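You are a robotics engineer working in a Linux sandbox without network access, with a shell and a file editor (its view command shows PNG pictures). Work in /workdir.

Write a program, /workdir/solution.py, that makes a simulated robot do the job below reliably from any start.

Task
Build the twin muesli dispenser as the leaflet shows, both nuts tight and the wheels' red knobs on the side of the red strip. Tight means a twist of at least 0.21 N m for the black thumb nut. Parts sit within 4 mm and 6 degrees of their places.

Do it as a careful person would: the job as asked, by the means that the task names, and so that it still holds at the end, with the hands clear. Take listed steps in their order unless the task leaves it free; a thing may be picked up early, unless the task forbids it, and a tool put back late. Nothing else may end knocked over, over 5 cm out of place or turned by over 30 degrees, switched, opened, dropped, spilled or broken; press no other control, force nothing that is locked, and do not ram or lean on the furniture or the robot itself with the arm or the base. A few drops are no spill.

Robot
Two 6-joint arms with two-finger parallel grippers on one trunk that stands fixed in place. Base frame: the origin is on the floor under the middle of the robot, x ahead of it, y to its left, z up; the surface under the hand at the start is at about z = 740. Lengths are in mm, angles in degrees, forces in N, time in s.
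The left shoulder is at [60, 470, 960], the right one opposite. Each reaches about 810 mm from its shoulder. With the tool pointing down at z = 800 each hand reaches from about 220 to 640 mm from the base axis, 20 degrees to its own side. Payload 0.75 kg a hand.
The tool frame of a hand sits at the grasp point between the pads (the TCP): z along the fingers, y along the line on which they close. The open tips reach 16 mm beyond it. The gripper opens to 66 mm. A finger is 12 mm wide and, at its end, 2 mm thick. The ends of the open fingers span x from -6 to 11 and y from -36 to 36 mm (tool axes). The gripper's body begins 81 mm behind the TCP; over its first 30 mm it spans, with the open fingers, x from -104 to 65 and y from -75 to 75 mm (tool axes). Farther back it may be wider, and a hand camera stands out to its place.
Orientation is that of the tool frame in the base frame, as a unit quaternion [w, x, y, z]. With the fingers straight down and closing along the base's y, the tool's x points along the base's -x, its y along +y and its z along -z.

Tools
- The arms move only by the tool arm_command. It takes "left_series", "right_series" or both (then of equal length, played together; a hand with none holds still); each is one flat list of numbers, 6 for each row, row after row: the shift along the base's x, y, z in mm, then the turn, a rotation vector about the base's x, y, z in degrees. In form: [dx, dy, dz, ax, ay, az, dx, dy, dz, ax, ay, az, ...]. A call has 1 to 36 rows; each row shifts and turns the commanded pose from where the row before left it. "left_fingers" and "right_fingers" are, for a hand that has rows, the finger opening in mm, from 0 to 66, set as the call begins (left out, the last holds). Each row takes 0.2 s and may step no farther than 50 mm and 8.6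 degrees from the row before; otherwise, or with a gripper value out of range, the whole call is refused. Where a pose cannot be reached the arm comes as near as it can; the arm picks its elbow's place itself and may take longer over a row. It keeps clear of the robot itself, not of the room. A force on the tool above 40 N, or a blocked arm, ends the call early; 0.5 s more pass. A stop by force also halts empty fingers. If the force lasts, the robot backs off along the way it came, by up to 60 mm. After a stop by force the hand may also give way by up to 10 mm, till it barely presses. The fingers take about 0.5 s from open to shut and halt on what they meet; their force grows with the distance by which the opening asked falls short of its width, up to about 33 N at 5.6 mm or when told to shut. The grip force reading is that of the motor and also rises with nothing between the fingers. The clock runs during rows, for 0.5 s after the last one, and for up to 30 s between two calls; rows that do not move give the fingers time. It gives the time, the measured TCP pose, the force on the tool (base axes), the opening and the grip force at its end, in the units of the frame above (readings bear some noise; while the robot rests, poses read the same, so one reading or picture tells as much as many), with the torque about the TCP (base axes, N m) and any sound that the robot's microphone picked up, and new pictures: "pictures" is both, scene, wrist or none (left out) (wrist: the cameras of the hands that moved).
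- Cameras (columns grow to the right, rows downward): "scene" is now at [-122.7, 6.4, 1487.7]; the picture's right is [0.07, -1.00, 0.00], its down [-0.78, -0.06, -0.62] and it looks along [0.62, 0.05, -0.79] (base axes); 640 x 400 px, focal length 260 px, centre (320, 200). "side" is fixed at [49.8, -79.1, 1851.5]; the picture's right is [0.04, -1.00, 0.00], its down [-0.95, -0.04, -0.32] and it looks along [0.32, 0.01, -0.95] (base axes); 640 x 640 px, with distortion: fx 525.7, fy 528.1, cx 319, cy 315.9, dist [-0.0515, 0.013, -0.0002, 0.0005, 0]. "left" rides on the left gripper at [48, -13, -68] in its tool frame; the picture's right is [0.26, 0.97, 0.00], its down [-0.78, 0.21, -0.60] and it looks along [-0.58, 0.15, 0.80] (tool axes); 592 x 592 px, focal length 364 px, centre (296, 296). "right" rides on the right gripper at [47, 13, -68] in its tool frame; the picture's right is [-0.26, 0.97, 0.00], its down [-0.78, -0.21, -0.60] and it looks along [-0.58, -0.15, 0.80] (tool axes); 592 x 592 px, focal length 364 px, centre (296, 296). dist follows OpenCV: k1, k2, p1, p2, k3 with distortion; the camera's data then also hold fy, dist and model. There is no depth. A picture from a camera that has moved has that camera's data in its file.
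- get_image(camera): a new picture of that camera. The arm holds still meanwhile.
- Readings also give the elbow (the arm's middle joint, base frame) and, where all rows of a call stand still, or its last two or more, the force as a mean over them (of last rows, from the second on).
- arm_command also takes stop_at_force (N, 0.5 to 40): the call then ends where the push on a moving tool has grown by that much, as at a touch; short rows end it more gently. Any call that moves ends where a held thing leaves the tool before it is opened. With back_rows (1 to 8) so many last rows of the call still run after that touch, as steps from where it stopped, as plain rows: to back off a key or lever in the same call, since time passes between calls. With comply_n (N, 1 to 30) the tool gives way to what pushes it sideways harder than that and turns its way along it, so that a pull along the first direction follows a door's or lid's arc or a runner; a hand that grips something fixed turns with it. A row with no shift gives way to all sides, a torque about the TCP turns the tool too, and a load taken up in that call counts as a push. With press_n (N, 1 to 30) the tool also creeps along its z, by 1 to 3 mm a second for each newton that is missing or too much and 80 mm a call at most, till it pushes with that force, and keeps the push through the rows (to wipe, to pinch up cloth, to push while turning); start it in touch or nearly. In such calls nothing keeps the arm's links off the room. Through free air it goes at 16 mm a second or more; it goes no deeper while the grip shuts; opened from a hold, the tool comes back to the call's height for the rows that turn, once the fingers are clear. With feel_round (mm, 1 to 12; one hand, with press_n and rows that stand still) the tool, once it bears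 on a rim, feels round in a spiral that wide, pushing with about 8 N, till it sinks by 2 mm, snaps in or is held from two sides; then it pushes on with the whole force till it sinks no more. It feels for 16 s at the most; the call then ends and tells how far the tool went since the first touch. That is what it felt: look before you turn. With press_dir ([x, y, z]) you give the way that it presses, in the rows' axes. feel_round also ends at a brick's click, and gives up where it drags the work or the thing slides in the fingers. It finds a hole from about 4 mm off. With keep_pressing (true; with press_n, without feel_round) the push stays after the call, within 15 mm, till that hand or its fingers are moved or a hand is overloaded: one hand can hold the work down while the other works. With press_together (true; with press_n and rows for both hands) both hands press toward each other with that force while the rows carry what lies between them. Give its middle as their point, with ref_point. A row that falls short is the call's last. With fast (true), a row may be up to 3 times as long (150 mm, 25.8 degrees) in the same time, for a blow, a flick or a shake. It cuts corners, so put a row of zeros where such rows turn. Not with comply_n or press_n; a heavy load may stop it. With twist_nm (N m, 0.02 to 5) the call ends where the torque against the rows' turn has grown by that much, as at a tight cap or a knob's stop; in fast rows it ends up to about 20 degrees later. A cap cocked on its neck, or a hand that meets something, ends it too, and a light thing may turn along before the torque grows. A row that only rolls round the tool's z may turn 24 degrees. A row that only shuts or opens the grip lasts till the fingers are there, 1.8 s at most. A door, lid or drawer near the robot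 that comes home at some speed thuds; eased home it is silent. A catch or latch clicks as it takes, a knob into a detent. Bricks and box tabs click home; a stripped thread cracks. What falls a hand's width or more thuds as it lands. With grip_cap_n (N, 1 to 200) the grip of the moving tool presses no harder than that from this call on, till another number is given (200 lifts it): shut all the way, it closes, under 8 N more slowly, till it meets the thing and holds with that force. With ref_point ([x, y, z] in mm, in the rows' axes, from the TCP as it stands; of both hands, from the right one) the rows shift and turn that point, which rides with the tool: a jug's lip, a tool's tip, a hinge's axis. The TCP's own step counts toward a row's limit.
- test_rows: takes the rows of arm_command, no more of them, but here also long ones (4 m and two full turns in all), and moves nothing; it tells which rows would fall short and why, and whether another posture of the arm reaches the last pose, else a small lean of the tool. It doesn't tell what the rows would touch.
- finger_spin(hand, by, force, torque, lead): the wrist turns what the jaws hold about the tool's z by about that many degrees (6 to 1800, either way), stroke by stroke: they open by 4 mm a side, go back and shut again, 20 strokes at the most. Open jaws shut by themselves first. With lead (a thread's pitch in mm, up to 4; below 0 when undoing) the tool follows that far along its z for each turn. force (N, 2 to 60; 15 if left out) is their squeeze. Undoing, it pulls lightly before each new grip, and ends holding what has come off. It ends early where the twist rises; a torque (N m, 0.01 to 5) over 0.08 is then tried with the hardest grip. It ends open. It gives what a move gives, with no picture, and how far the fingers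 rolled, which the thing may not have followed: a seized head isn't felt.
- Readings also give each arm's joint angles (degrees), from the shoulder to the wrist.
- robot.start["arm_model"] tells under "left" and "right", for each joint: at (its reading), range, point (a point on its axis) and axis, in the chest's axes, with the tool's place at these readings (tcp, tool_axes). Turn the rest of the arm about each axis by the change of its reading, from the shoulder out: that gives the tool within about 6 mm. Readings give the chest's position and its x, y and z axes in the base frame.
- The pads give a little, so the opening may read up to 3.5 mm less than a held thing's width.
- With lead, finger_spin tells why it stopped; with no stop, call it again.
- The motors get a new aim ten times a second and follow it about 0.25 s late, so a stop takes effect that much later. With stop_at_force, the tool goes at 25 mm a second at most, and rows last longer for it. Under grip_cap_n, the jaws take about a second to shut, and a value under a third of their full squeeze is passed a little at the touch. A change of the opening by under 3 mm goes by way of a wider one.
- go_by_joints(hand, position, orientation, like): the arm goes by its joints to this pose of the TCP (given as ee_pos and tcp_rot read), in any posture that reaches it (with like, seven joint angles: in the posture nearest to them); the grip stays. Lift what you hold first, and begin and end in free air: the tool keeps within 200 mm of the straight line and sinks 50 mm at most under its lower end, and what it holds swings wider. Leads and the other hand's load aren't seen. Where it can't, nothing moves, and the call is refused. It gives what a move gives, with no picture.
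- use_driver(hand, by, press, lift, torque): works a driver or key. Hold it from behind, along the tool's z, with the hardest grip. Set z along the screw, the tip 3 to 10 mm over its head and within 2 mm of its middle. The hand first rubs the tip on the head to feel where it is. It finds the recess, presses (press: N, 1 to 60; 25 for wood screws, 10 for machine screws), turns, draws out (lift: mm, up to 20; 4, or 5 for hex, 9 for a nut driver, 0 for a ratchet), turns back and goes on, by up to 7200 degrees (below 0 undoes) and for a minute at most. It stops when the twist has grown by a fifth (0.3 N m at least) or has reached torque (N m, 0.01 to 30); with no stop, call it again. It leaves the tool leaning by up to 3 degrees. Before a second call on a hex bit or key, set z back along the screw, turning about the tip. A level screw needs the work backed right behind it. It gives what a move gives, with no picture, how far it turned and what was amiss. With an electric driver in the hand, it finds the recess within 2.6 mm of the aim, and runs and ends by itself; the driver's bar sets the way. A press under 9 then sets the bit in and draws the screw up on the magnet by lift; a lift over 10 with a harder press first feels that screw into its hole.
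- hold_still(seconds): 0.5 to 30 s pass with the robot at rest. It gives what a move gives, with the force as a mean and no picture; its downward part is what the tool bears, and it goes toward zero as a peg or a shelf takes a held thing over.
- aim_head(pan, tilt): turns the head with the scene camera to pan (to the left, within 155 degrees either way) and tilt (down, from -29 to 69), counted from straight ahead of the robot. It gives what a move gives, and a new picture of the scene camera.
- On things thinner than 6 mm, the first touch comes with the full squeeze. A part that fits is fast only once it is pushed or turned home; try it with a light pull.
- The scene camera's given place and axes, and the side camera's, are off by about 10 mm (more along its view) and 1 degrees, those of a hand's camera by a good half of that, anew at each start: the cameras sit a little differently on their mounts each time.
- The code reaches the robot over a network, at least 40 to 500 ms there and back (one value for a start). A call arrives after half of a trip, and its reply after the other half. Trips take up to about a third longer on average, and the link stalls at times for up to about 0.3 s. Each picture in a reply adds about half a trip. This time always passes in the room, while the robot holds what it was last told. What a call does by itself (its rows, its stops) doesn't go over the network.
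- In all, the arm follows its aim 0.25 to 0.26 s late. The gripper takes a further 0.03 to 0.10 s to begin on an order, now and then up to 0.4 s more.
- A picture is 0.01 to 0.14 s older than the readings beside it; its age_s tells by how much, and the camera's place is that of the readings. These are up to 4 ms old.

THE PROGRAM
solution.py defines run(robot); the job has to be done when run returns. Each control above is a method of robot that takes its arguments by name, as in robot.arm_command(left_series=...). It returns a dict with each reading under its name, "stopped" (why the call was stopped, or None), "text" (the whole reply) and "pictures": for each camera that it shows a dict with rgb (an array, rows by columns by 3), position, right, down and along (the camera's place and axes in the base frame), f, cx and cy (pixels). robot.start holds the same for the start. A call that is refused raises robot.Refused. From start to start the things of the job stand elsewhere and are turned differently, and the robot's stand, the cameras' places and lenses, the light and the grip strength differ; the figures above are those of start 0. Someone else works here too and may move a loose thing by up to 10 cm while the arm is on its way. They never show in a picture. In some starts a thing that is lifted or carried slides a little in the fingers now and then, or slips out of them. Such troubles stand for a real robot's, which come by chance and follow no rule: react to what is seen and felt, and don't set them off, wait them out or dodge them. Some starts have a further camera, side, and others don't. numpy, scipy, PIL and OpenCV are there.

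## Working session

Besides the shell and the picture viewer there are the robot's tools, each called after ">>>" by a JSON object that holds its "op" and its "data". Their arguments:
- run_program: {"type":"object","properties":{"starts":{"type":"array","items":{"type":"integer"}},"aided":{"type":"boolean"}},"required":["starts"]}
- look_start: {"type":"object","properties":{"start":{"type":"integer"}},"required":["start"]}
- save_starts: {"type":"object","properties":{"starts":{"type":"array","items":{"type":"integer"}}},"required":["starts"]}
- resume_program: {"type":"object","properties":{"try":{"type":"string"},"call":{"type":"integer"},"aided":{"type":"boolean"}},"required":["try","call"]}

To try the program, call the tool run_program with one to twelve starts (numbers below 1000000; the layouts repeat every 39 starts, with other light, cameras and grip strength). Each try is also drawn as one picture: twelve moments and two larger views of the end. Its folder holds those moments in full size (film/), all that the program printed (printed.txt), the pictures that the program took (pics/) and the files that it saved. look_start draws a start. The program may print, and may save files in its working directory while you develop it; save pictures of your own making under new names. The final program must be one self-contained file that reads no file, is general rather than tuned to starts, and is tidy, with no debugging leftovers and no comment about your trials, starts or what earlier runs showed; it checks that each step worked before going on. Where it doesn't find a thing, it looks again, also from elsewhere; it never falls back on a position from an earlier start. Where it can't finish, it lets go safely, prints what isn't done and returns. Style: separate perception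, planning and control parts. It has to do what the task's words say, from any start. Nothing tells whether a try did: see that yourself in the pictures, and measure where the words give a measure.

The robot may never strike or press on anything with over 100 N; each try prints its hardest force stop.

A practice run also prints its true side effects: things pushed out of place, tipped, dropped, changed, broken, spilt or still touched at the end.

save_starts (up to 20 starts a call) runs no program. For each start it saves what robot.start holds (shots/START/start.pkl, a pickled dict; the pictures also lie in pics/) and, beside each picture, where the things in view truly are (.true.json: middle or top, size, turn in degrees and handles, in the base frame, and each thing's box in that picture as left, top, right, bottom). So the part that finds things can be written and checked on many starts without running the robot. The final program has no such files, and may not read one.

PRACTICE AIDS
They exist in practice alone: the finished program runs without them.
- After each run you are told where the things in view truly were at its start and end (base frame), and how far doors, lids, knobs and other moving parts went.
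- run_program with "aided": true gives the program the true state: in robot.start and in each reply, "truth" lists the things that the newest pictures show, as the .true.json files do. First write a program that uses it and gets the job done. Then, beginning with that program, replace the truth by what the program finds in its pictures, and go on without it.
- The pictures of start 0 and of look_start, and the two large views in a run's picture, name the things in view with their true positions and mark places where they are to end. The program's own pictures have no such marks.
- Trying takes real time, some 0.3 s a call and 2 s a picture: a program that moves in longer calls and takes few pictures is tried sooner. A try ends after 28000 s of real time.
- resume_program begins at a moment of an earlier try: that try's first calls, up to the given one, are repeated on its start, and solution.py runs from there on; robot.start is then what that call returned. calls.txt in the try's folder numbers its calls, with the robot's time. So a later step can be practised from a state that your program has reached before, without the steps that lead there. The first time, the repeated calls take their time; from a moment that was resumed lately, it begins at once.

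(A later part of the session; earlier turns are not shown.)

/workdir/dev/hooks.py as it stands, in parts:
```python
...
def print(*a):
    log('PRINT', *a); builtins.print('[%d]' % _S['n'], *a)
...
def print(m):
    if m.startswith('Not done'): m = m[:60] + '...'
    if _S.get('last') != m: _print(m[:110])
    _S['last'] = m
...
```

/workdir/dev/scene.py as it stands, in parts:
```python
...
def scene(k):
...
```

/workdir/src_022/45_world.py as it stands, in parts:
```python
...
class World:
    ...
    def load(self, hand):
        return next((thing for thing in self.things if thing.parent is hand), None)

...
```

View /workdir/tmp/a.png

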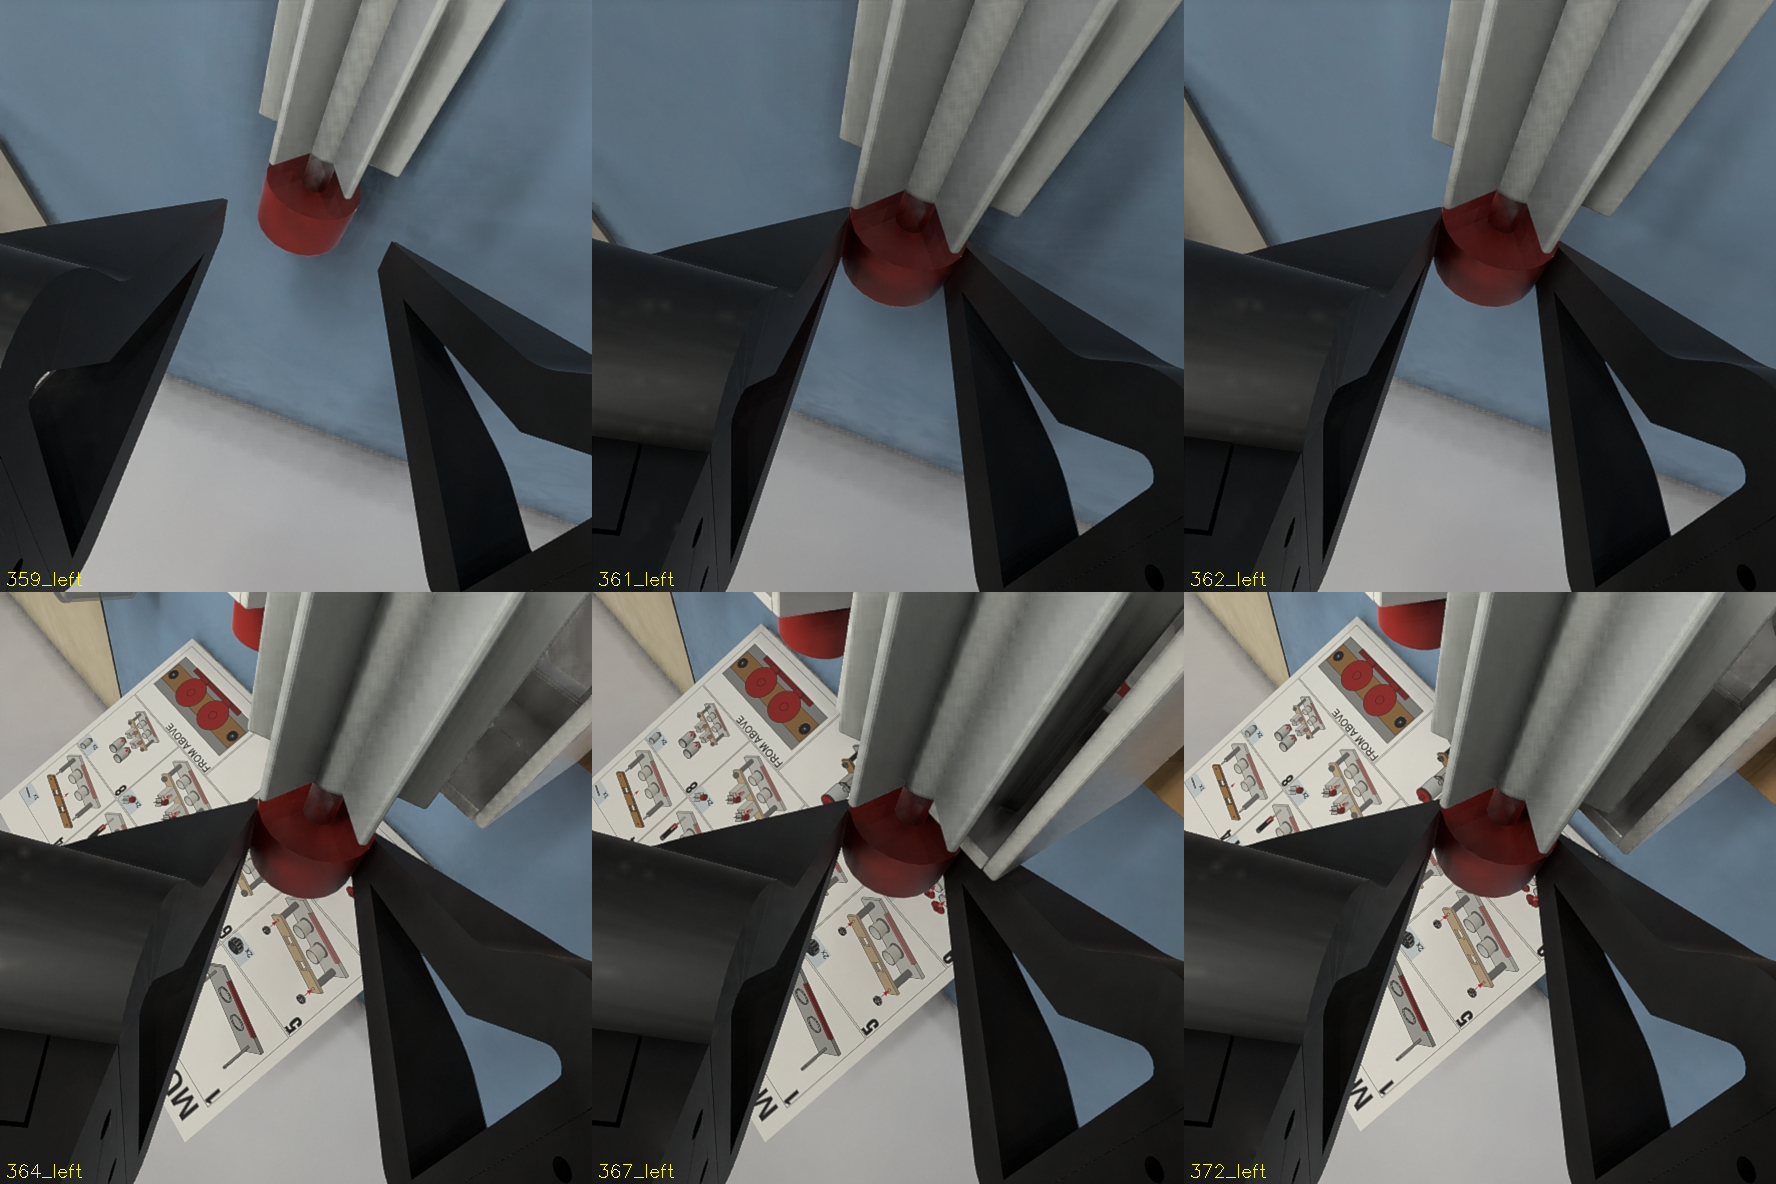

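```bash
cd /workdir/runs/022_start32/pics; python - <<'E'
import cv2,json,numpy as np
def crop(n):
    j=json.load(open(n+'.json'));im=cv2.imread(n+'.png');p=np.array([428,-20,865.])-j['position']
    u=j['cx']+j['f']*(p@j['right'])/(p@j['along']);v=j['cy']+j['f']*(p@j['down'])/(p@j['along'])
    c=cv2.getRectSubPix(im,(300,300),(float(np.clip(u,150,442)),float(np.clip(v,150,442))));c=cv2.resize(c,(450,450),interpolation=cv2.INTER_CUBIC);cv2.putText(c,n,(5,440),0,.6,(0,255,255),1);return c
N=['384_left','386_right','416_left','418_right','475_left','519_right']
I=[crop(n) for n in N];cv2.imwrite('/workdir/tmp/a.png',np.vstack([np.hstack(I[:3]),np.hstack(I[3:])]))
np.set_printoptions(precision=1,suppress=True)
R=np.array([[0.26,0.97,0],[-0.78,0.21,-0.6],[-0.58,0.15,0.8]]).T
for n in list(range(363,374))+list(range(394,407)):
    try: j=json.load(open('%d_left.json'%n))
    except: continue
    C=np.array([j['right'],j['down'],j['along']]).T;T=C@np.linalg.inv(R);p=np.array(j['position'])-T@[48,-13,-68]
    print(n,p+T@[4,0,11],T[:,2].round(2)*100)
E
```

```text
363 [476.2   2.3 936.9] [ 27. -68. -68.]
364 [475.4   3.6 926.8] [ 28. -69. -67.]
365 [475.7   3.4 913. ] [ 28. -69. -67.]
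366 [479.3   2.1 895.2] [ 29. -70. -65.]
367 [472.3   3.  907.7] [ 32. -66. -68.]
368 [473.2   2.9 909.1] [ 33. -66. -67.]
369 [473.2   4.8 908.4] [ 33. -66. -67.]
370 [476.6   6.8 898.8] [ 34. -66. -67.]
371 [477.9   4.5 896.9] [ 34. -68. -65.]
372 [473.5   5.  911.7] [ 34. -66. -67.]
373 [476.2   6.6 899.2] [ 34. -66. -67.]
394 [479.3   7.4 939.6] [ -4. -48. -88.]
395 [478.8   6.3 929.4] [ -3. -49. -87.]
396 [478.    7.9 911.9] [ -4. -48. -88.]
397 [478.9   3.5 873.1] [ -3. -50. -86.]
398 [477.2   7.6 887.9] [ -4. -48. -87.]
400 [478.    7.2 883.7] [ -4. -49. -87.]
401 [477.1   6.  874.2] [ -4. -49. -87.]
402 [479.8   4.7 872.2] [ -2. -51. -86.]
403 [479.2   7.8 892.5] [ -2. -49. -87.]
404 [480.    8.  883.7] [ 10. -45. -89.]
405 [479.6   6.8 875.2] [ 10. -46. -88.]
406 [481.7   5.2 872.5] [ 11. -47. -88.]
```

View /workdir/tmp/a.png

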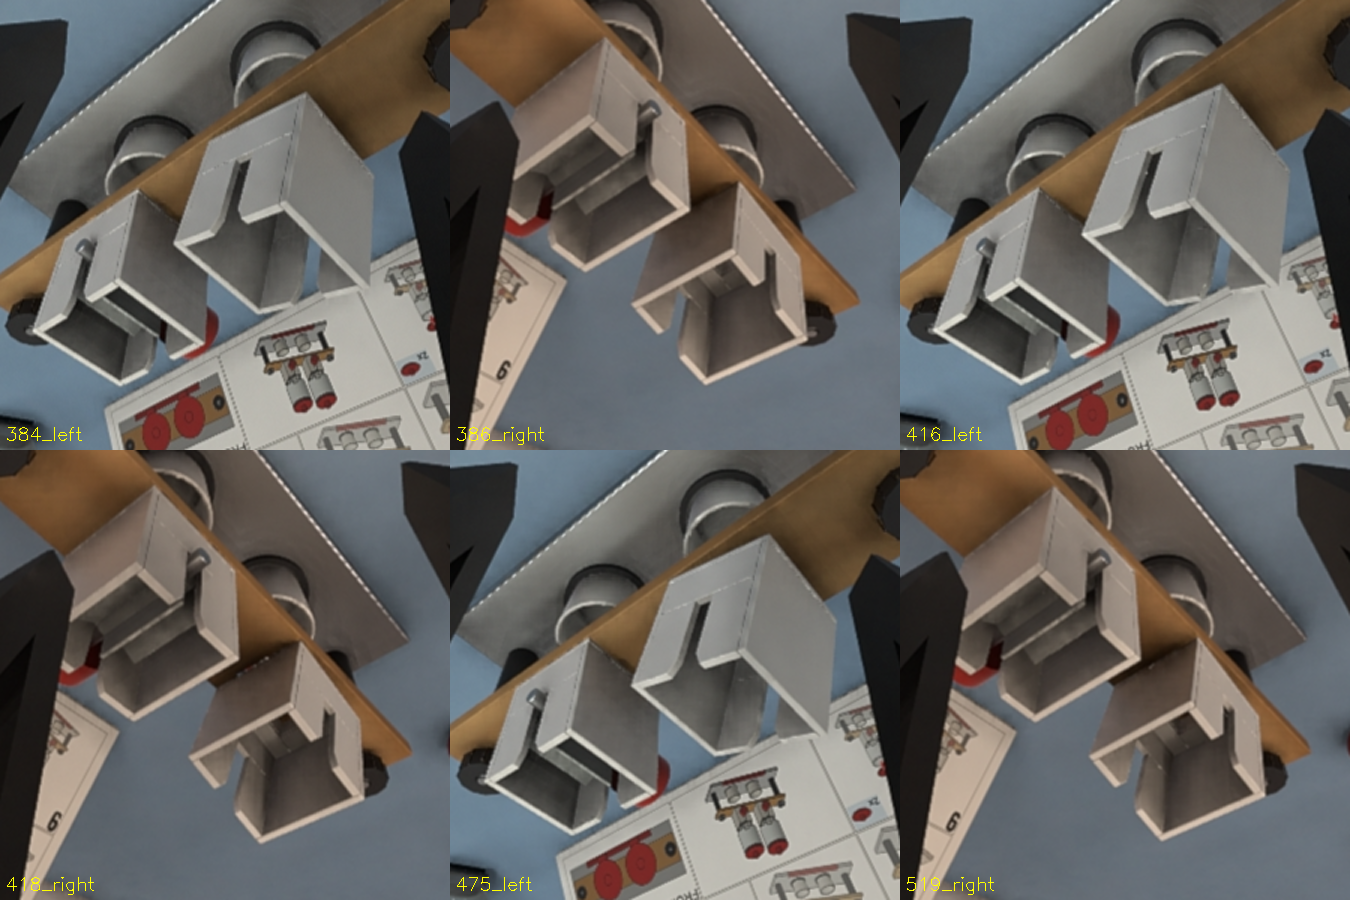

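```bash
cd /workdir; sed -n '/^def sight/,$p' src/30_edges.py; sed -n '/^class Node/,/^class Hand/p' src/40_belief.py; cat dev/scene.py dev/replay.py; python - <<'E'
import json,glob
out=[]
for k in range(29):
    for f in glob.glob(f'/workdir/shots/{k}/pics/*scene.true.json'):
        j=json.load(open(f));j=j['things'] if isinstance(j,dict) else j
        out+=[(k,t['centre'][:2],t['yaw']) for t in j if 'base' in t['name'] and t['yaw']>0]
print(out)
E
```

```text
def sight(view, shape, expected, covariance, others=(), behind=UNKNOWN, tries=4):
    """Looks for a thing within the doubt about its expected pose. None if too little of it is in view."""
    outline = Outline(view, shape, expected, others, behind, gap=5.0)
    if len(outline) < 10:
        return None
    covariance = covariance + 1e-6 * np.eye(6)
    prior = np.linalg.inv(covariance)
    starts, slack = likely_poses(outline, expected, covariance, tries)

    def surprise(placement):
        step = step_between(expected, placement)
        return step @ prior @ step

    def merit(start):
        local = outline if slack < 3 else Outline(view, shape, start, others, behind, gap=5.0)
        if len(local) < 10:
            return -1.0, start
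        placement = settle(local, start, expected, prior, [s for s in (8, 5, 3, 2, 1.3) if s <= slack + 1.5])
        return local.support(placement) - 0.006 * surprise(placement), placement

    placement = max(map(merit, starts), key=lambda found: found[0])[1]
    outline = Outline(view, shape, placement, others, behind)
    if len(outline) < 12:
        return None
    placement = settle(outline, placement, expected, prior, (1.5, 1.0))
    gaps, weights, jacobian = outline.misfit(placement, 1.0)
    weighted = jacobian.T * weights / 1.2 ** 2
    towards = carry(placement, outline.points).mean(0)
    floor = block_diag(np.outer(towards, towards) * 0.004 ** 2 + 0.15 ** 2 * np.eye(3), 0.15 ** 2 * np.eye(3))
    floor = lever(placement[:3, 3] - towards) @ floor @ lever(placement[:3, 3] - towards).T
    damping = np.linalg.inv(np.eye(6) + weighted @ jacobian @ floor)
    return Sighting(placement, damping @ weighted @ jacobian, damping @ weighted @ gaps,
                    outline.support(placement), len(outline), surprise(placement))


class Node(Frame):
    """A frame with an uncertain pose in its parent's frame, or in the robot's if it has no parent."""

    def __init__(self, belief, local, spreads, parent=None):
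        self.belief, self.local, self.parent = belief, local, parent
        self.slot = belief.enrol(self, spreads)

    def nudge(self, step):
        self.local = nudged(self.local, step)

    def placement(self):
        return self.local if self.parent is None else self.parent.placement() @ self.local

    def slopes(self):
        if self.parent is None:
            slopes, above = self.belief.blank(), np.eye(4)
        else:
            above = self.parent.placement()
            slopes = lever(above[:3, :3] @ self.local[:3, 3]) @ self.parent.slopes()
        slopes[:, self.slot] = both(above[:3, :3])
        return slopes

    def attach(self, parent):
        """From now on rides with this parent, from where it is."""
        change = np.eye(len(self.belief.covariance))
        self.local, change[self.slot] = self.seen_from(parent)
        self.parent = parent
        self.belief.covariance = change @ self.belief.covariance @ change.T

    def relabel(self, twin):
        """Takes another frame of the same body for its own."""
        change = np.eye(len(self.belief.covariance))
        change[self.slot, self.slot] = lever(self.local[:3, :3] @ twin[:3, 3])
        self.local = self.local @ twin
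        self.belief.covariance = change @ self.belief.covariance @ change.T

    def reset(self, local, spreads, parent=None):
        self.local, self.parent = local, parent
        self.belief.covariance[self.slot] = self.belief.covariance[:, self.slot] = 0
        self.loosen(spreads)

    def loosen(self, spreads, frame=None):
        """Adds doubt along and about the axes of a frame that is given in the parent's."""
        mixing = np.eye(6) if frame is None else lever(self.local[:3, 3] - frame[:3, 3]) @ both(frame[:3, :3])
        self.belief.covariance[self.slot, self.slot] += mixing @ np.diag(np.square(spreads)) @ mixing.T

    def settle(self, local, spreads):
        """Takes in that the node must lie near this pose in its parent's frame."""
        self.belief.correct(self, self.parent, Sighting(local, np.diag(np.square(spreads) ** -1.0), np.zeros(6)))


class Hand(Frame):
from t_mock import *
def scene(k):
    S=pickle.load(open(f'/workdir/shots/{k}/start.pkl','rb'))
    W=World(S)
    for t in truth_of(k):
        th=[x for x in W.all(NAMES[t['name']]) if not x.located][0];th.local=truth_pose(t);th.located=th.sure=True
    lf=W.all(LEAFLET)[0];x,y,a=LF.get(k,(max([640]+[t.local[0,3]+65 for t in W.things if t.located and abs(t.local[1,3])<230]),0,0));lf.local=pose((x,y,740),about(2,a));lf.located=lf.sure=True
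    for th in W.things:
        if not th.located: th.local=pose((600,520*(1 if W.all(th.kind)[0].local[1,3]<0 else -1),740))@th.kind.rests[0];th.located=th.sure=True
    W.mat=np.array([(x,y,740.) for x in (245,935) for y in (-590,600)])
    return W,Planner(W),Agenda(W)
def table(site):
    for h in site.hands:
        for g,grip in enumerate(site.grips):
            s=site.strains[h][g].min()
            if np.isfinite(s): print(h.name,g,carry(grip.tool,PAD).round(),'tilt %.0f'%(180-lean(grip.tool)),'strain %.1f'%s,'best %.1f'%site.best(h,g)[0])
import sys,re,json,glob,os,pickle,functools
import lib
from lib import *
_src=open('/workdir/dev/hooks.py').read()
_ns=vars(lib); exec('import pickle,io,zlib\n'+_src[_src.index('def _ids():'):_src.index('def _overlay')],_ns)
np.set_printoptions(linewidth=200,suppress=True,precision=2)
NAMES={'dispenser base':BASE,'wooden yoke':YOKE,'portion cup':CUP,'black pillar':PILLAR,'wheel chamber':CHAMBER,'paddle wheel':WHEEL,'clear hopper':HOPPER,'hopper lid':LID,'black thumb nut':NUT}
def state(run,n): return _ns['_load'](open(f'/workdir/runs/{run}/state{n:03d}.bin','rb').read(),None)
@functools.cache
def loglines(run):
    out=[]
    for l in open(f'/workdir/runs/{run}/log.txt'):
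        m=re.match(r'\[(\d+) ',l)
        if m: out.append((int(m.group(1)),l))
    return out
@functools.cache
def small(f): return cv2.resize(cv2.imread(f),(148,148),interpolation=cv2.INTER_AREA)
def picture(run,n):
    l=[l for k,l in loglines(run) if k==n and ' look ' in l][0]; name='left' if ' look l' in l else 'right'
    op=float(re.search(r' op (\S+)',l).group(1))
    o=cv2.resize(cv2.imread(f'/workdir/runs/{run}/o{n:03d}.jpg'),(148,148),interpolation=cv2.INTER_AREA).astype(float)
    fs=[f for f in glob.glob(f'/workdir/runs/{run}/pics/*_{name}.png') if n-3<=int(os.path.basename(f)[:3])<=n*1.15+22]
    f=min(fs,key=lambda f:np.abs(small(f)-o).mean())
    p=json.load(open(f[:-3]+'json')); p['rgb']=cv2.imread(f)[...,::-1].copy()
    return name,p,op
def put(W,name,p,op):
    h=[h for h in W.hands if h.name==name][0]
    steps=[step_between(h.mounts[0],m) for m in h.mounts]
    h.joints=h.linkage.joints(stated_pose(p)@inverse(nudged(h.mounts[0],np.mean(steps,0)))); h.opening=op
    return h
def firsts(run):
    "state call, kind name, call of the first look after it"
    L=loglines(run)
    for i,(n,l) in enumerate(L):
        if 'STATE install' in l:
            k=[m for m,x in L[i:] if ' look ' in x][0]; kind=l.split('the ')[1].split()[0]
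            yield n,kind,k,float(l.split(' at ')[1].split()[0])
[(10, [519.0, -77.0], 120.0), (11, [563.0, 50.0], 92.0), (13, [462.0, -53.0], 93.0), (14, [523.0, -15.0], 88.0), (24, [469.0, 55.0], 62.0)]
```

```bash
cd /workdir; ls; ls runs | tail -20; cmp solution.py solution_022.py && echo same; wc -l src/*.py solution.py; diff -r src src_022 && echo srcsame
```

```text
dev
ex
pics
runs
shots
solution.py
solution_022.py
src
src_009
src_014
src_016
src_017
src_018
src_021
src_022
start0
tmp
021_start284
021_start323
021_start62
021_start78
021_start79
021_start80
021_start81
021_start82
021_start83
021_start84
022_start29
022_start30
022_start31
022_start32
022_start33
022_start34
022_start35
022_start36
022_start37
022_start38
same
    23 src/00_head.py
   104 src/10_geometry.py
   154 src/20_shape.py
   169 src/25_parts.py
    41 src/27_kinds.py
   271 src/30_edges.py
   198 src/32_survey.py
    65 src/35_linkage.py
   185 src/40_belief.py
   279 src/45_world.py
   196 src/50_grips.py
   368 src/55_planner.py
   194 src/60_arm.py
   208 src/65_skills.py
   297 src/70_job.py
  2752 solution.py
  5504 total
srcsame
```

```bash
cd /workdir; cat src/65_skills.py src/70_job.py
```

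```text
# ---------------------------------------------------------------------------
# Control: gripping, inserting and tightening, guided by the hand's camera
# ---------------------------------------------------------------------------

TIGHT = 0.335


def close_in(arm, thing, grip, distances=(HOVER / 2, 0, 0, 0), tolerance=1.3):
    """Brings the open fingers round a thing."""
    misses, first = 0, thing.placement() @ grip.tool
    for distance in distances:
        arm.line(backed(thing.placement() @ grip.tool, distance), 8)
        misses = 0 if thing in arm.look(thing) else misses + 1
        if not thing.sure or misses > 1 or np.abs(step_between(first, thing.placement() @ grip.tool)).max() > 18:
            raise Setback(f"the {thing.kind.name} is no longer where it was")
        if distance == 0 and pad_error(arm.hand, thing, grip) < tolerance:
            break


def pad_error(hand, thing, grip):
    return np.linalg.norm(carry(thing.placement() @ grip.tool, PAD) - carry(hand.placement(), PAD))


def pick(arm, thing, grip):
    close_in(arm, thing, grip)
    arm.shut(grip)
    thing.support = 0.0
    thing.attach(arm.hand)
    astray = carry(thing.local @ grip.tool, PAD)[1]
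    thing.local = shifted(thing.local, (0, -astray, 0)) @ grip.swing
    thing.loosen((0.7, 0.7 + abs(astray) / 2, 0.7, 1.5, 2.0, 1.5), pose(PAD))
    arm.servo.loosen(0.1)
    arm.line(lifted(arm.hand.placement(), LIFT), 8)
    if thing not in arm.look():
        raise Setback(f"the {thing.kind.name} is not seen in the hand")


def drag(arm, base, haul):
    """Slides the base over the mat by one of its rods. Afterwards it has to be found anew."""
    close_in(arm, base, haul.grip, tolerance=2.0)
    arm.shut(haul.grip)
    base.sure = False
    arm.line(shifted(arm.hand.placement(), haul.shift), 4, picture=False, free=False)
    base.reset(haul.end, np.zeros(6))
    arm.let_go()
    arm.line(backed(arm.hand.placement(), HOVER), 10, picture=False)


class Insertion:
    """Lowers a hand's load to its goal."""

    def __init__(self, arm, goal, turn):
        self.arm, self.goal, self.turn = arm, goal, goal.turns[turn]
        self.thing, self.drop = arm.world.load(arm.hand), arm.grip.drop if goal.step else 0.0
        self.bottom = self.drop or -2.5

    def target(self):
        return self.goal.placement() @ self.turn

    def aim(self, height):
        """The tool's pose at which the load is so high over its goal."""
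        return lifted(self.target(), height) @ inverse(self.thing.local)

    def height(self):
        return self.thing.placement()[2, 3] - self.target()[2, 3]

    def gaps(self):
        """The ways from their places to the load's guiding points."""
        return carry(self.thing.placement(), self.goal.step.guides) - carry(self.target(), self.goal.step.guides)

    def look(self):
        self.arm.look(self.goal.support, self.arm.world.base)

    def hover(self, gate):
        for gap in 7.0, 5.0, 5.0, 4.5:
            self.arm.line(self.aim(gate + gap), 5, free=gate >= self.goal.entry())
            self.look()
            misfit = np.linalg.norm(self.gaps()[:, :2], axis=1).max()
            if misfit < 0.7 + 0.3 * self.goal.step.play and self.height() < gate + 9:
                break

    def press(self, height, pace, by_way_of=()):
        self.arm.follow(self.arm.postures([*by_way_of, self.aim(height)]), pace, picture=True, free=False)
        self.arm.world.jostle(1.0 if by_way_of else 0.3)
        self.look()

    def enter(self, gate):
        """Passes a height at which the load may catch. If it does, lifts it and comes down again in circles."""
        centre = np.zeros(3)
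        for attempt in range(8):
            radius = min(0.8 * attempt, 2.4)
            self.hover(gate)
            circles = [shifted(self.aim(gate + 1 - 4 * share), centre + radius * about(2, 1200 * share)[0])
                       for share in np.linspace(0, 1, 25 if attempt else 0)]
            self.press(max(gate - 7, self.bottom), max(radius, 1) if attempt else 2.5, circles)
            if self.gaps()[:, 2].max() < max(gate - 3, gate / 2, self.drop + 2.5):
                return
            centre = np.clip(-0.4 * self.gaps().mean(0), -1.5, 1.5) * (1, 1, 0)
        raise Setback(f"the {self.thing.kind.name} does not go in")

    def insert(self):
        for gate in self.goal.step.gates:
            self.enter(gate)
        for attempt in itertools.count():
            highest = self.gaps()[:, 2].max()
            if self.height() <= self.drop + 1.8 + 0.4 * attempt:
                return
            if attempt > 4:
                raise Setback(f"the {self.thing.kind.name} does not go home")
            if attempt % 2 and highest > self.drop + 3:
                self.enter(min([gate for gate in self.goal.step.gates if gate > highest - 1] + [highest + 8]))
            else:
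                self.press(self.bottom - 0.7 * attempt, 6)

    def set_down(self):
        self.arm.line(self.aim(5), 6)
        self.look()
        for depth in 1.5, 3.0, 4.5:
            self.press(-depth, 3)
            if self.height() < 1.0:
                break

    def run(self):
        """Sets the load in or down, lets go and backs off."""
        arm, thing, step = self.arm, self.thing, self.goal.step
        if step:
            self.insert()
        else:
            self.set_down()
        arm.let_go()
        thing.attach(arm.world.base if step else None)
        thing.local[2, 3] -= self.drop
        if thing.kind is WHEEL:
            thing.loosen((0.7, 1.0, 1.0, 1, 12, 1), thing.local)
        else:
            thing.relabel(inverse(self.turn))
            thing.loosen((0.7, 0.7, 1.0, 1, 1, 1))
        arm.servo.loosen(0.1)
        arm.line(backed(arm.hand.placement(), HOVER), 10)
        return thing in arm.look(thing)


class Tightening:
    """Runs a nut down its rod, stroke by stroke, till it is tight."""

    def __init__(self, arm, nut, stroke):
        self.arm, self.nut, self.stroke = arm, nut, stroke
        self.twists, self.resisted = [0.0] * 12, False

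    def height(self):
        return self.nut.local[2, 3] - NUT_SEAT

    def yaw(self):
        return heading(self.arm.hand.seen_from(self.nut)[0][:, 1])

    def tight(self):
        latest = np.sort(self.twists[-12:])
        return latest[-3:].mean() > TIGHT or latest.mean() > 0.8 * TIGHT

    def look(self):
        self.arm.world.jostle(0.4)
        if self.height() < 1.5:
            self.arm.world.all(YOKE)[0].loosen((0.15, 0.15, 0.15, 0.15, 0.05, 0.05))
        self.arm.look(self.nut)

    def turn(self, hold, room):
        """Turns the nut briskly while it is far from its seat, else by a few degrees. Gives how far it went."""
        free, before = 360 * (self.height() - 0.45) / THREAD_PITCH, self.yaw()
        start = self.nut.placement(), spun(2, before - heading(hold[:, 1])) @ hold
        if free > 20 and not self.resisted:
            self.resisted = self.arm.screw(*start, min(free, room, 250), picture=True, twist_nm=TIGHT)
        else:
            self.arm.screw(*start, 4 if self.twists[-1] > 0.15 else 10)
        self.twists.append(self.arm.twist())
        turned = (before - self.yaw() + 30) % 360 - 30
        self.nut.local[2, 3] = max(self.nut.local[2, 3] - THREAD_PITCH * turned / 360, NUT_SEAT)
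        self.nut.loosen((0.02, 0.02, 0.02 + turned / 1500, 0.02, 0.02, 0))
        if self.arm.picture is not None:
            self.look()
        return turned

    def make_stroke(self):
        self.arm.shut(self.stroke.grip)
        self.look()
        hold, turned = self.arm.hand.seen_from(self.nut)[0], 0.0
        for _ in range(40):
            turned += self.turn(hold, self.stroke.angle - turned)
            if self.tight() or turned > self.stroke.angle - 8 or not self.arm.holds():
                break
        self.arm.let_go()
        return turned

    def run(self):
        arm, nut, grip = self.arm, self.nut, self.stroke.grip
        close_in(arm, nut, grip)
        for _ in range(math.ceil(360 * (self.height() / THREAD_PITCH + 1.5) / (self.stroke.angle - 8))):
            turned = self.make_stroke()
            if self.tight():
                break
            path = arm.arc(nut.placement(), turned)[:-1] + [nut.placement() @ grip.tool]
            arm.follow(arm.postures(path), 21, picture=True)
            self.look()
            if pad_error(arm.hand, nut, grip) > 2.2:
                close_in(arm, nut, grip, (0, 0, 0), 2.2)
        if not self.tight() or self.height() > 1.5:
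            raise Setback("the nut does not get tight")


# ---------------------------------------------------------------------------
# The job
# ---------------------------------------------------------------------------

PATIENCE = 8
TROUBLES = Setback, ArithmeticError, LookupError, ValueError
SWEEP = [np.array([x, y, TABLE]) for x in (330, 490, 650) for y in range(-600, 601, 240)]


class Job:
    def __init__(self, robot):
        self.robot = robot
        self.world = World(robot.start)
        self.agenda, self.planner = Agenda(self.world), Planner(self.world)
        self.arms = {}
        for hand in self.world.hands:
            self.arms[hand] = Arm(robot, self.world, hand, self.arms)
        self.setbacks, self.settled = collections.Counter(), set()

    def run(self):
        while max(self.setbacks.values(), default=0) < PATIENCE:
            try:
                self.clear_hands()
                self.find_parts()
                self.assemble()
                self.review()
                break
            except TROUBLES as trouble:
                print(f"Setback: {trouble}.")
                self.setbacks[len(self.agenda.undone())] += 1
        self.finish()

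    def assemble(self):
        self.fetch_base()
        self.prepare()
        for place in self.agenda.undone():
            if not place.filled():
                self.install(place)
            if not place.done():
                self.fasten(place)

    def review(self):
        """Looks the dispenser over with both hands' cameras, for the parts that no other one keeps in place."""
        parts, tried = [thing for kind in (CUP, HOPPER, LID) for thing in self.world.all(kind)], []
        for part in parts:
            part.misses = 0
        for hand in self.world.hands:
            self.inspect(self.world.base.centre() + 60 * UP, tried, [hand], parts)
        for part in parts:
            if part.misses > 1:
                part.lose()
                raise Setback(f"a {part.kind.name} has left its place")

    def finish(self):
        for _ in range(3):
            try:
                self.clear_hands()
                break
            except TROUBLES as trouble:
                print(f"Setback: {trouble}.")
        undone = self.agenda.undone()
        print("Not done: " + ", ".join(map(str, undone)) + "." if undone else "The dispenser is built.")

    # Moving about

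    def travel(self, arm, joints, opening=None, picture=False):
        hand = arm.hand
        route = self.planner.route(hand, joints, hand.opening if opening is None else max(opening, hand.opening))
        if route is None:
            raise Setback(f"there is no free way for the {hand.name} arm")
        arm.synchronise()
        arm.follow(route, 30 if arm.grip else 40, opening, picture)

    def withdraw(self, arm):
        """Gets a hand clear of things: with a load upwards, else backwards."""
        for _ in range(6):
            tool = (lifted if arm.grip else backed)(arm.hand.placement(), 25)
            clear = self.planner.gap(arm.hand) >= (3 if arm.grip else 11)
            if clear or arm.linkage.room(arm.hand.joints_for(tool)) < -7:
                break
            arm.line(tool, 8, picture=False)

    def park(self, arm):
        joints = arm.linkage.joints(pose(arm.linkage.shoulder * (0, 1.06, 0) + (330, 0, 1080), DOWN))
        if np.abs(joints - arm.hand.joints).max() > 4:
            self.travel(arm, joints, 66)

    def engage(self, hand):
        """The arm of this hand, with the other one out of its way."""
        for other, arm in self.arms.items():
            if other is not hand:
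                self.park(arm)
        return self.arms[hand]

    def clear_hands(self):
        """Leaves both hands empty and parked."""
        for hand, arm in self.arms.items():
            load = self.world.load(hand)
            if load and arm.holds():
                self.withdraw(arm)
                stop = self.planner.aside(hand, arm.grip)
                if stop is None:
                    raise Setback(f"there is no place to put the {load.kind.name} down")
                self.deliver(arm, *stop)
                load.distrust()
            elif load:
                load.lose()
            if arm.grip:
                arm.let_go()
            self.withdraw(arm)
        for arm in self.arms.values():
            self.park(arm)

    # Finding the parts

    def glimpse(self):
        try:
            reply = self.robot.aim_head(pan=0, tilt=48)
        except self.robot.Refused as refusal:
            raise Setback(f"the head does not turn ({refusal})") from None
        self.world.read(reply)
        self.world.glimpse(reply["pictures"]["scene"])

    def inspect(self, spot, tried, hands=None, focus=()):
        """Looks at a spot with a hand's camera, from a direction not yet tried. Gives the things seen."""
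        options = [(*self.planner.viewpoint(hand, spot, tried), hand) for hand in hands or self.world.hands]
        _, joints, direction, hand = min(options, key=lambda option: option[0])
        tried.append(UP if joints is None else direction)
        if joints is None:
            return set()
        arm = self.engage(hand)
        self.travel(arm, joints, 66, picture=True)
        return arm.look(*focus)

    def find_parts(self):
        """Looks with the head, then with the hands: at the base, at each unsure thing, and all over the mat."""
        world, tried = self.world, collections.defaultdict(list)
        self.search_places(40)
        if world.unsure():
            self.glimpse()
        if not world.base.located:
            raise Setback("the base is not in sight")
        world.jostle(2)
        for hand in world.hands:
            towards = unit((hand.linkage.shoulder - world.base.centre()) * (1, 1, 0))
            self.inspect(world.base.placement()[:3, 3] + 60 * towards, [], [hand])
        sweep = list(SWEEP)
        while missing := [thing for thing in world.unsure() if thing.kind is not LEAFLET]:
            leads = [thing for thing in missing if (thing.located or thing.lost) and len(tried[thing]) < 3]
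            if leads:
                thing = min(leads, key=lambda thing: thing.centre()[1])
                self.inspect(np.r_[thing.centre()[:2], TABLE + 20], tried[thing])
            elif sweep:
                sweep.sort(key=lambda spot: -np.linalg.norm(spot - missing[0].centre()))
                self.inspect(sweep.pop(), [])
            else:
                break
        for thing in missing:
            thing.distrust()
        self.search_places(np.inf)

    def search_places(self, reach):
        """Looks for parts in their places, if they were lost within this reach of them."""
        for place in self.agenda.places:
            if place.part and place.part.lost:
                away = self.agenda.goal(place).placement() - place.part.placement()
                if np.linalg.norm(away[:2, 3]) < reach:
                    self.search_place(place)

    def search_place(self, place):
        """Looks whether a lost part sits in its place after all, or lies askew there."""
        part, last, tried = place.part, place.part.placement(), []
        for doubt, support in (0, 0.5), (5, 0.65):
            part.reset(place.local(), np.minimum(place.step.spreads(), 20) + doubt, self.world.base)
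            part.located = part.sure = True
            if part in self.inspect(part.centre(), tried, focus=[part]) and part.support > support:
                part.lost = False
                self.confirm(part, self.agenda.goal(place))
                return
        part.reset(last, np.zeros(6))
        part.lose()

    # Fitting the parts

    def fetch_base(self):
        """Drags the bare base a little nearer if the arms could hardly work where it stands."""
        base = self.world.base
        for _ in range(2):
            haul = None if any(place.filled() for place in self.agenda.places) else self.planner.haul()
            if haul is None:
                break
            arm, hover = self.engage(haul.hand), backed(base.placement() @ haul.grip.tool, HOVER)
            self.travel(arm, arm.hand.joints_for(hover), haul.grip.opening, picture=True)
            arm.look(base)
            drag(arm, base, haul)
            self.clear_hands()
            self.find_parts()

    def prepare(self):
        """Stands fallen parts up, and moves those that would be hard to fit or are in the way to better places."""
        easy = EASY if self.setbacks[len(self.agenda.undone())] < 2 else EASY / 4
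        for _ in self.agenda.places:
            thing, goal = self.planner.preparation(self.agenda, self.settled, easy)
            if thing is None:
                break
            stood = thing.stands()
            self.bring(thing, goal)
            if stood:
                self.settled.add(thing)
            else:
                thing.distrust()
                self.clear_hands()
                self.find_parts()

    def install(self, place):
        thing, goal = self.agenda.part_for(place), self.agenda.goal(place)
        if thing is None:
            raise Setback(f"no loose {place.step.kind.name} is in sight")
        self.agenda.fill(place, thing)
        self.bring(thing, goal)

    def bring(self, thing, goal):
        arm, plan = self.approach(thing, goal)
        pick(arm, thing, plan.grip)
        self.withdraw(arm)
        self.deliver(arm, goal, plan.turn)

    def approach(self, thing, goal):
        """Goes to hover over a part, and plans anew if it is not where it was thought to be."""
        for _ in range(4):
            plan = transfer(self.planner.site(thing), self.planner.site(thing, goal))
            if plan is None:
                self.settled.clear()
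                raise Setback(f"there is no way to take the {thing.kind.name} to its place")
            thing.relabel(thing.kind.twins[plan.twin])
            arm, tool = self.engage(plan.hand), thing.placement() @ plan.grip.tool
            self.travel(arm, arm.hand.joints_for(backed(tool, HOVER)), plan.grip.opening, picture=True)
            if thing.kind is HOPPER and thing.stands():
                self.world.reorient(thing, arm.hand.camera, arm.picture)
            if thing not in arm.look(thing):
                thing.lose()
                raise Setback(f"the {thing.kind.name} is not where it was")
            change = step_between(tool, thing.placement() @ plan.grip.tool)
            if np.linalg.norm(change[:3]) < 8 and np.linalg.norm(change[3:]) < 6:
                return arm, plan
        raise Setback(f"the {thing.kind.name} does not stay in its place")

    def deliver(self, arm, goal, turn):
        """Carries the load to its goal, leaves it there and checks that it sits."""
        thing = self.world.load(arm.hand)
        for _ in range(2):
            slip = step_between(pose(PAD), thing.local @ arm.grip.tool @ pose(PAD))
            if np.abs(slip).max() > 5:
                arm.grip = replace(arm.grip, tool=inverse(thing.local))
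                cost, turn = self.planner.best_turn(arm.hand, arm.grip, goal)
                if cost == np.inf:
                    raise Setback(f"the {thing.kind.name} has slid too far in the fingers")
            insertion = Insertion(arm, goal, turn)
            tool = insertion.aim(goal.entry() + ABOVE)
            if np.abs(step_between(arm.hand.placement(), tool)).max() > 10:
                self.travel(arm, arm.hand.joints_for(tool), picture=True)
                insertion.look()
        seen = insertion.run()
        if not seen or not goal.reached_by(thing):
            thing.unsettle(with_base=True)
            if thing not in self.inspect(thing.centre(), [], focus=[thing]) and not seen:
                thing.lose()
                raise Setback(f"the {thing.kind.name} is not where it was put")
        self.confirm(thing, goal)

    def confirm(self, thing, goal):
        """Checks that a part sits at its goal; from then on, that helps to tell where it is."""
        if not goal.reached_by(thing):
            thing.attach(None)
            raise Setback(f"the {thing.kind.name} does not sit right")
        thing.settle(goal.nearest_to(thing), goal.spreads())

    def fasten(self, place):
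        nut = place.part
        nut.reset(pose((place.offset, 0, nut.local[2, 3])), (0.2, 0.2, 1.0, 0.1, 0.1, 0), self.world.base)
        stroke = self.planner.stroke(nut)
        if stroke is None:
            raise Setback("there is no way to turn the nut")
        arm, hover = self.engage(stroke.hand), backed(nut.placement() @ stroke.grip.tool, HOVER / 2)
        self.travel(arm, arm.hand.joints_for(hover), stroke.grip.opening, picture=True)
        if nut not in arm.look(nut):
            nut.lose()
            raise Setback("the nut is not on its rod")
        Tightening(arm, nut, stroke).run()
        place.tight = True
        self.withdraw(arm)
        self.world.jostle(2)
        arm.look(nut)


def run(robot):
    Job(robot).run()
```

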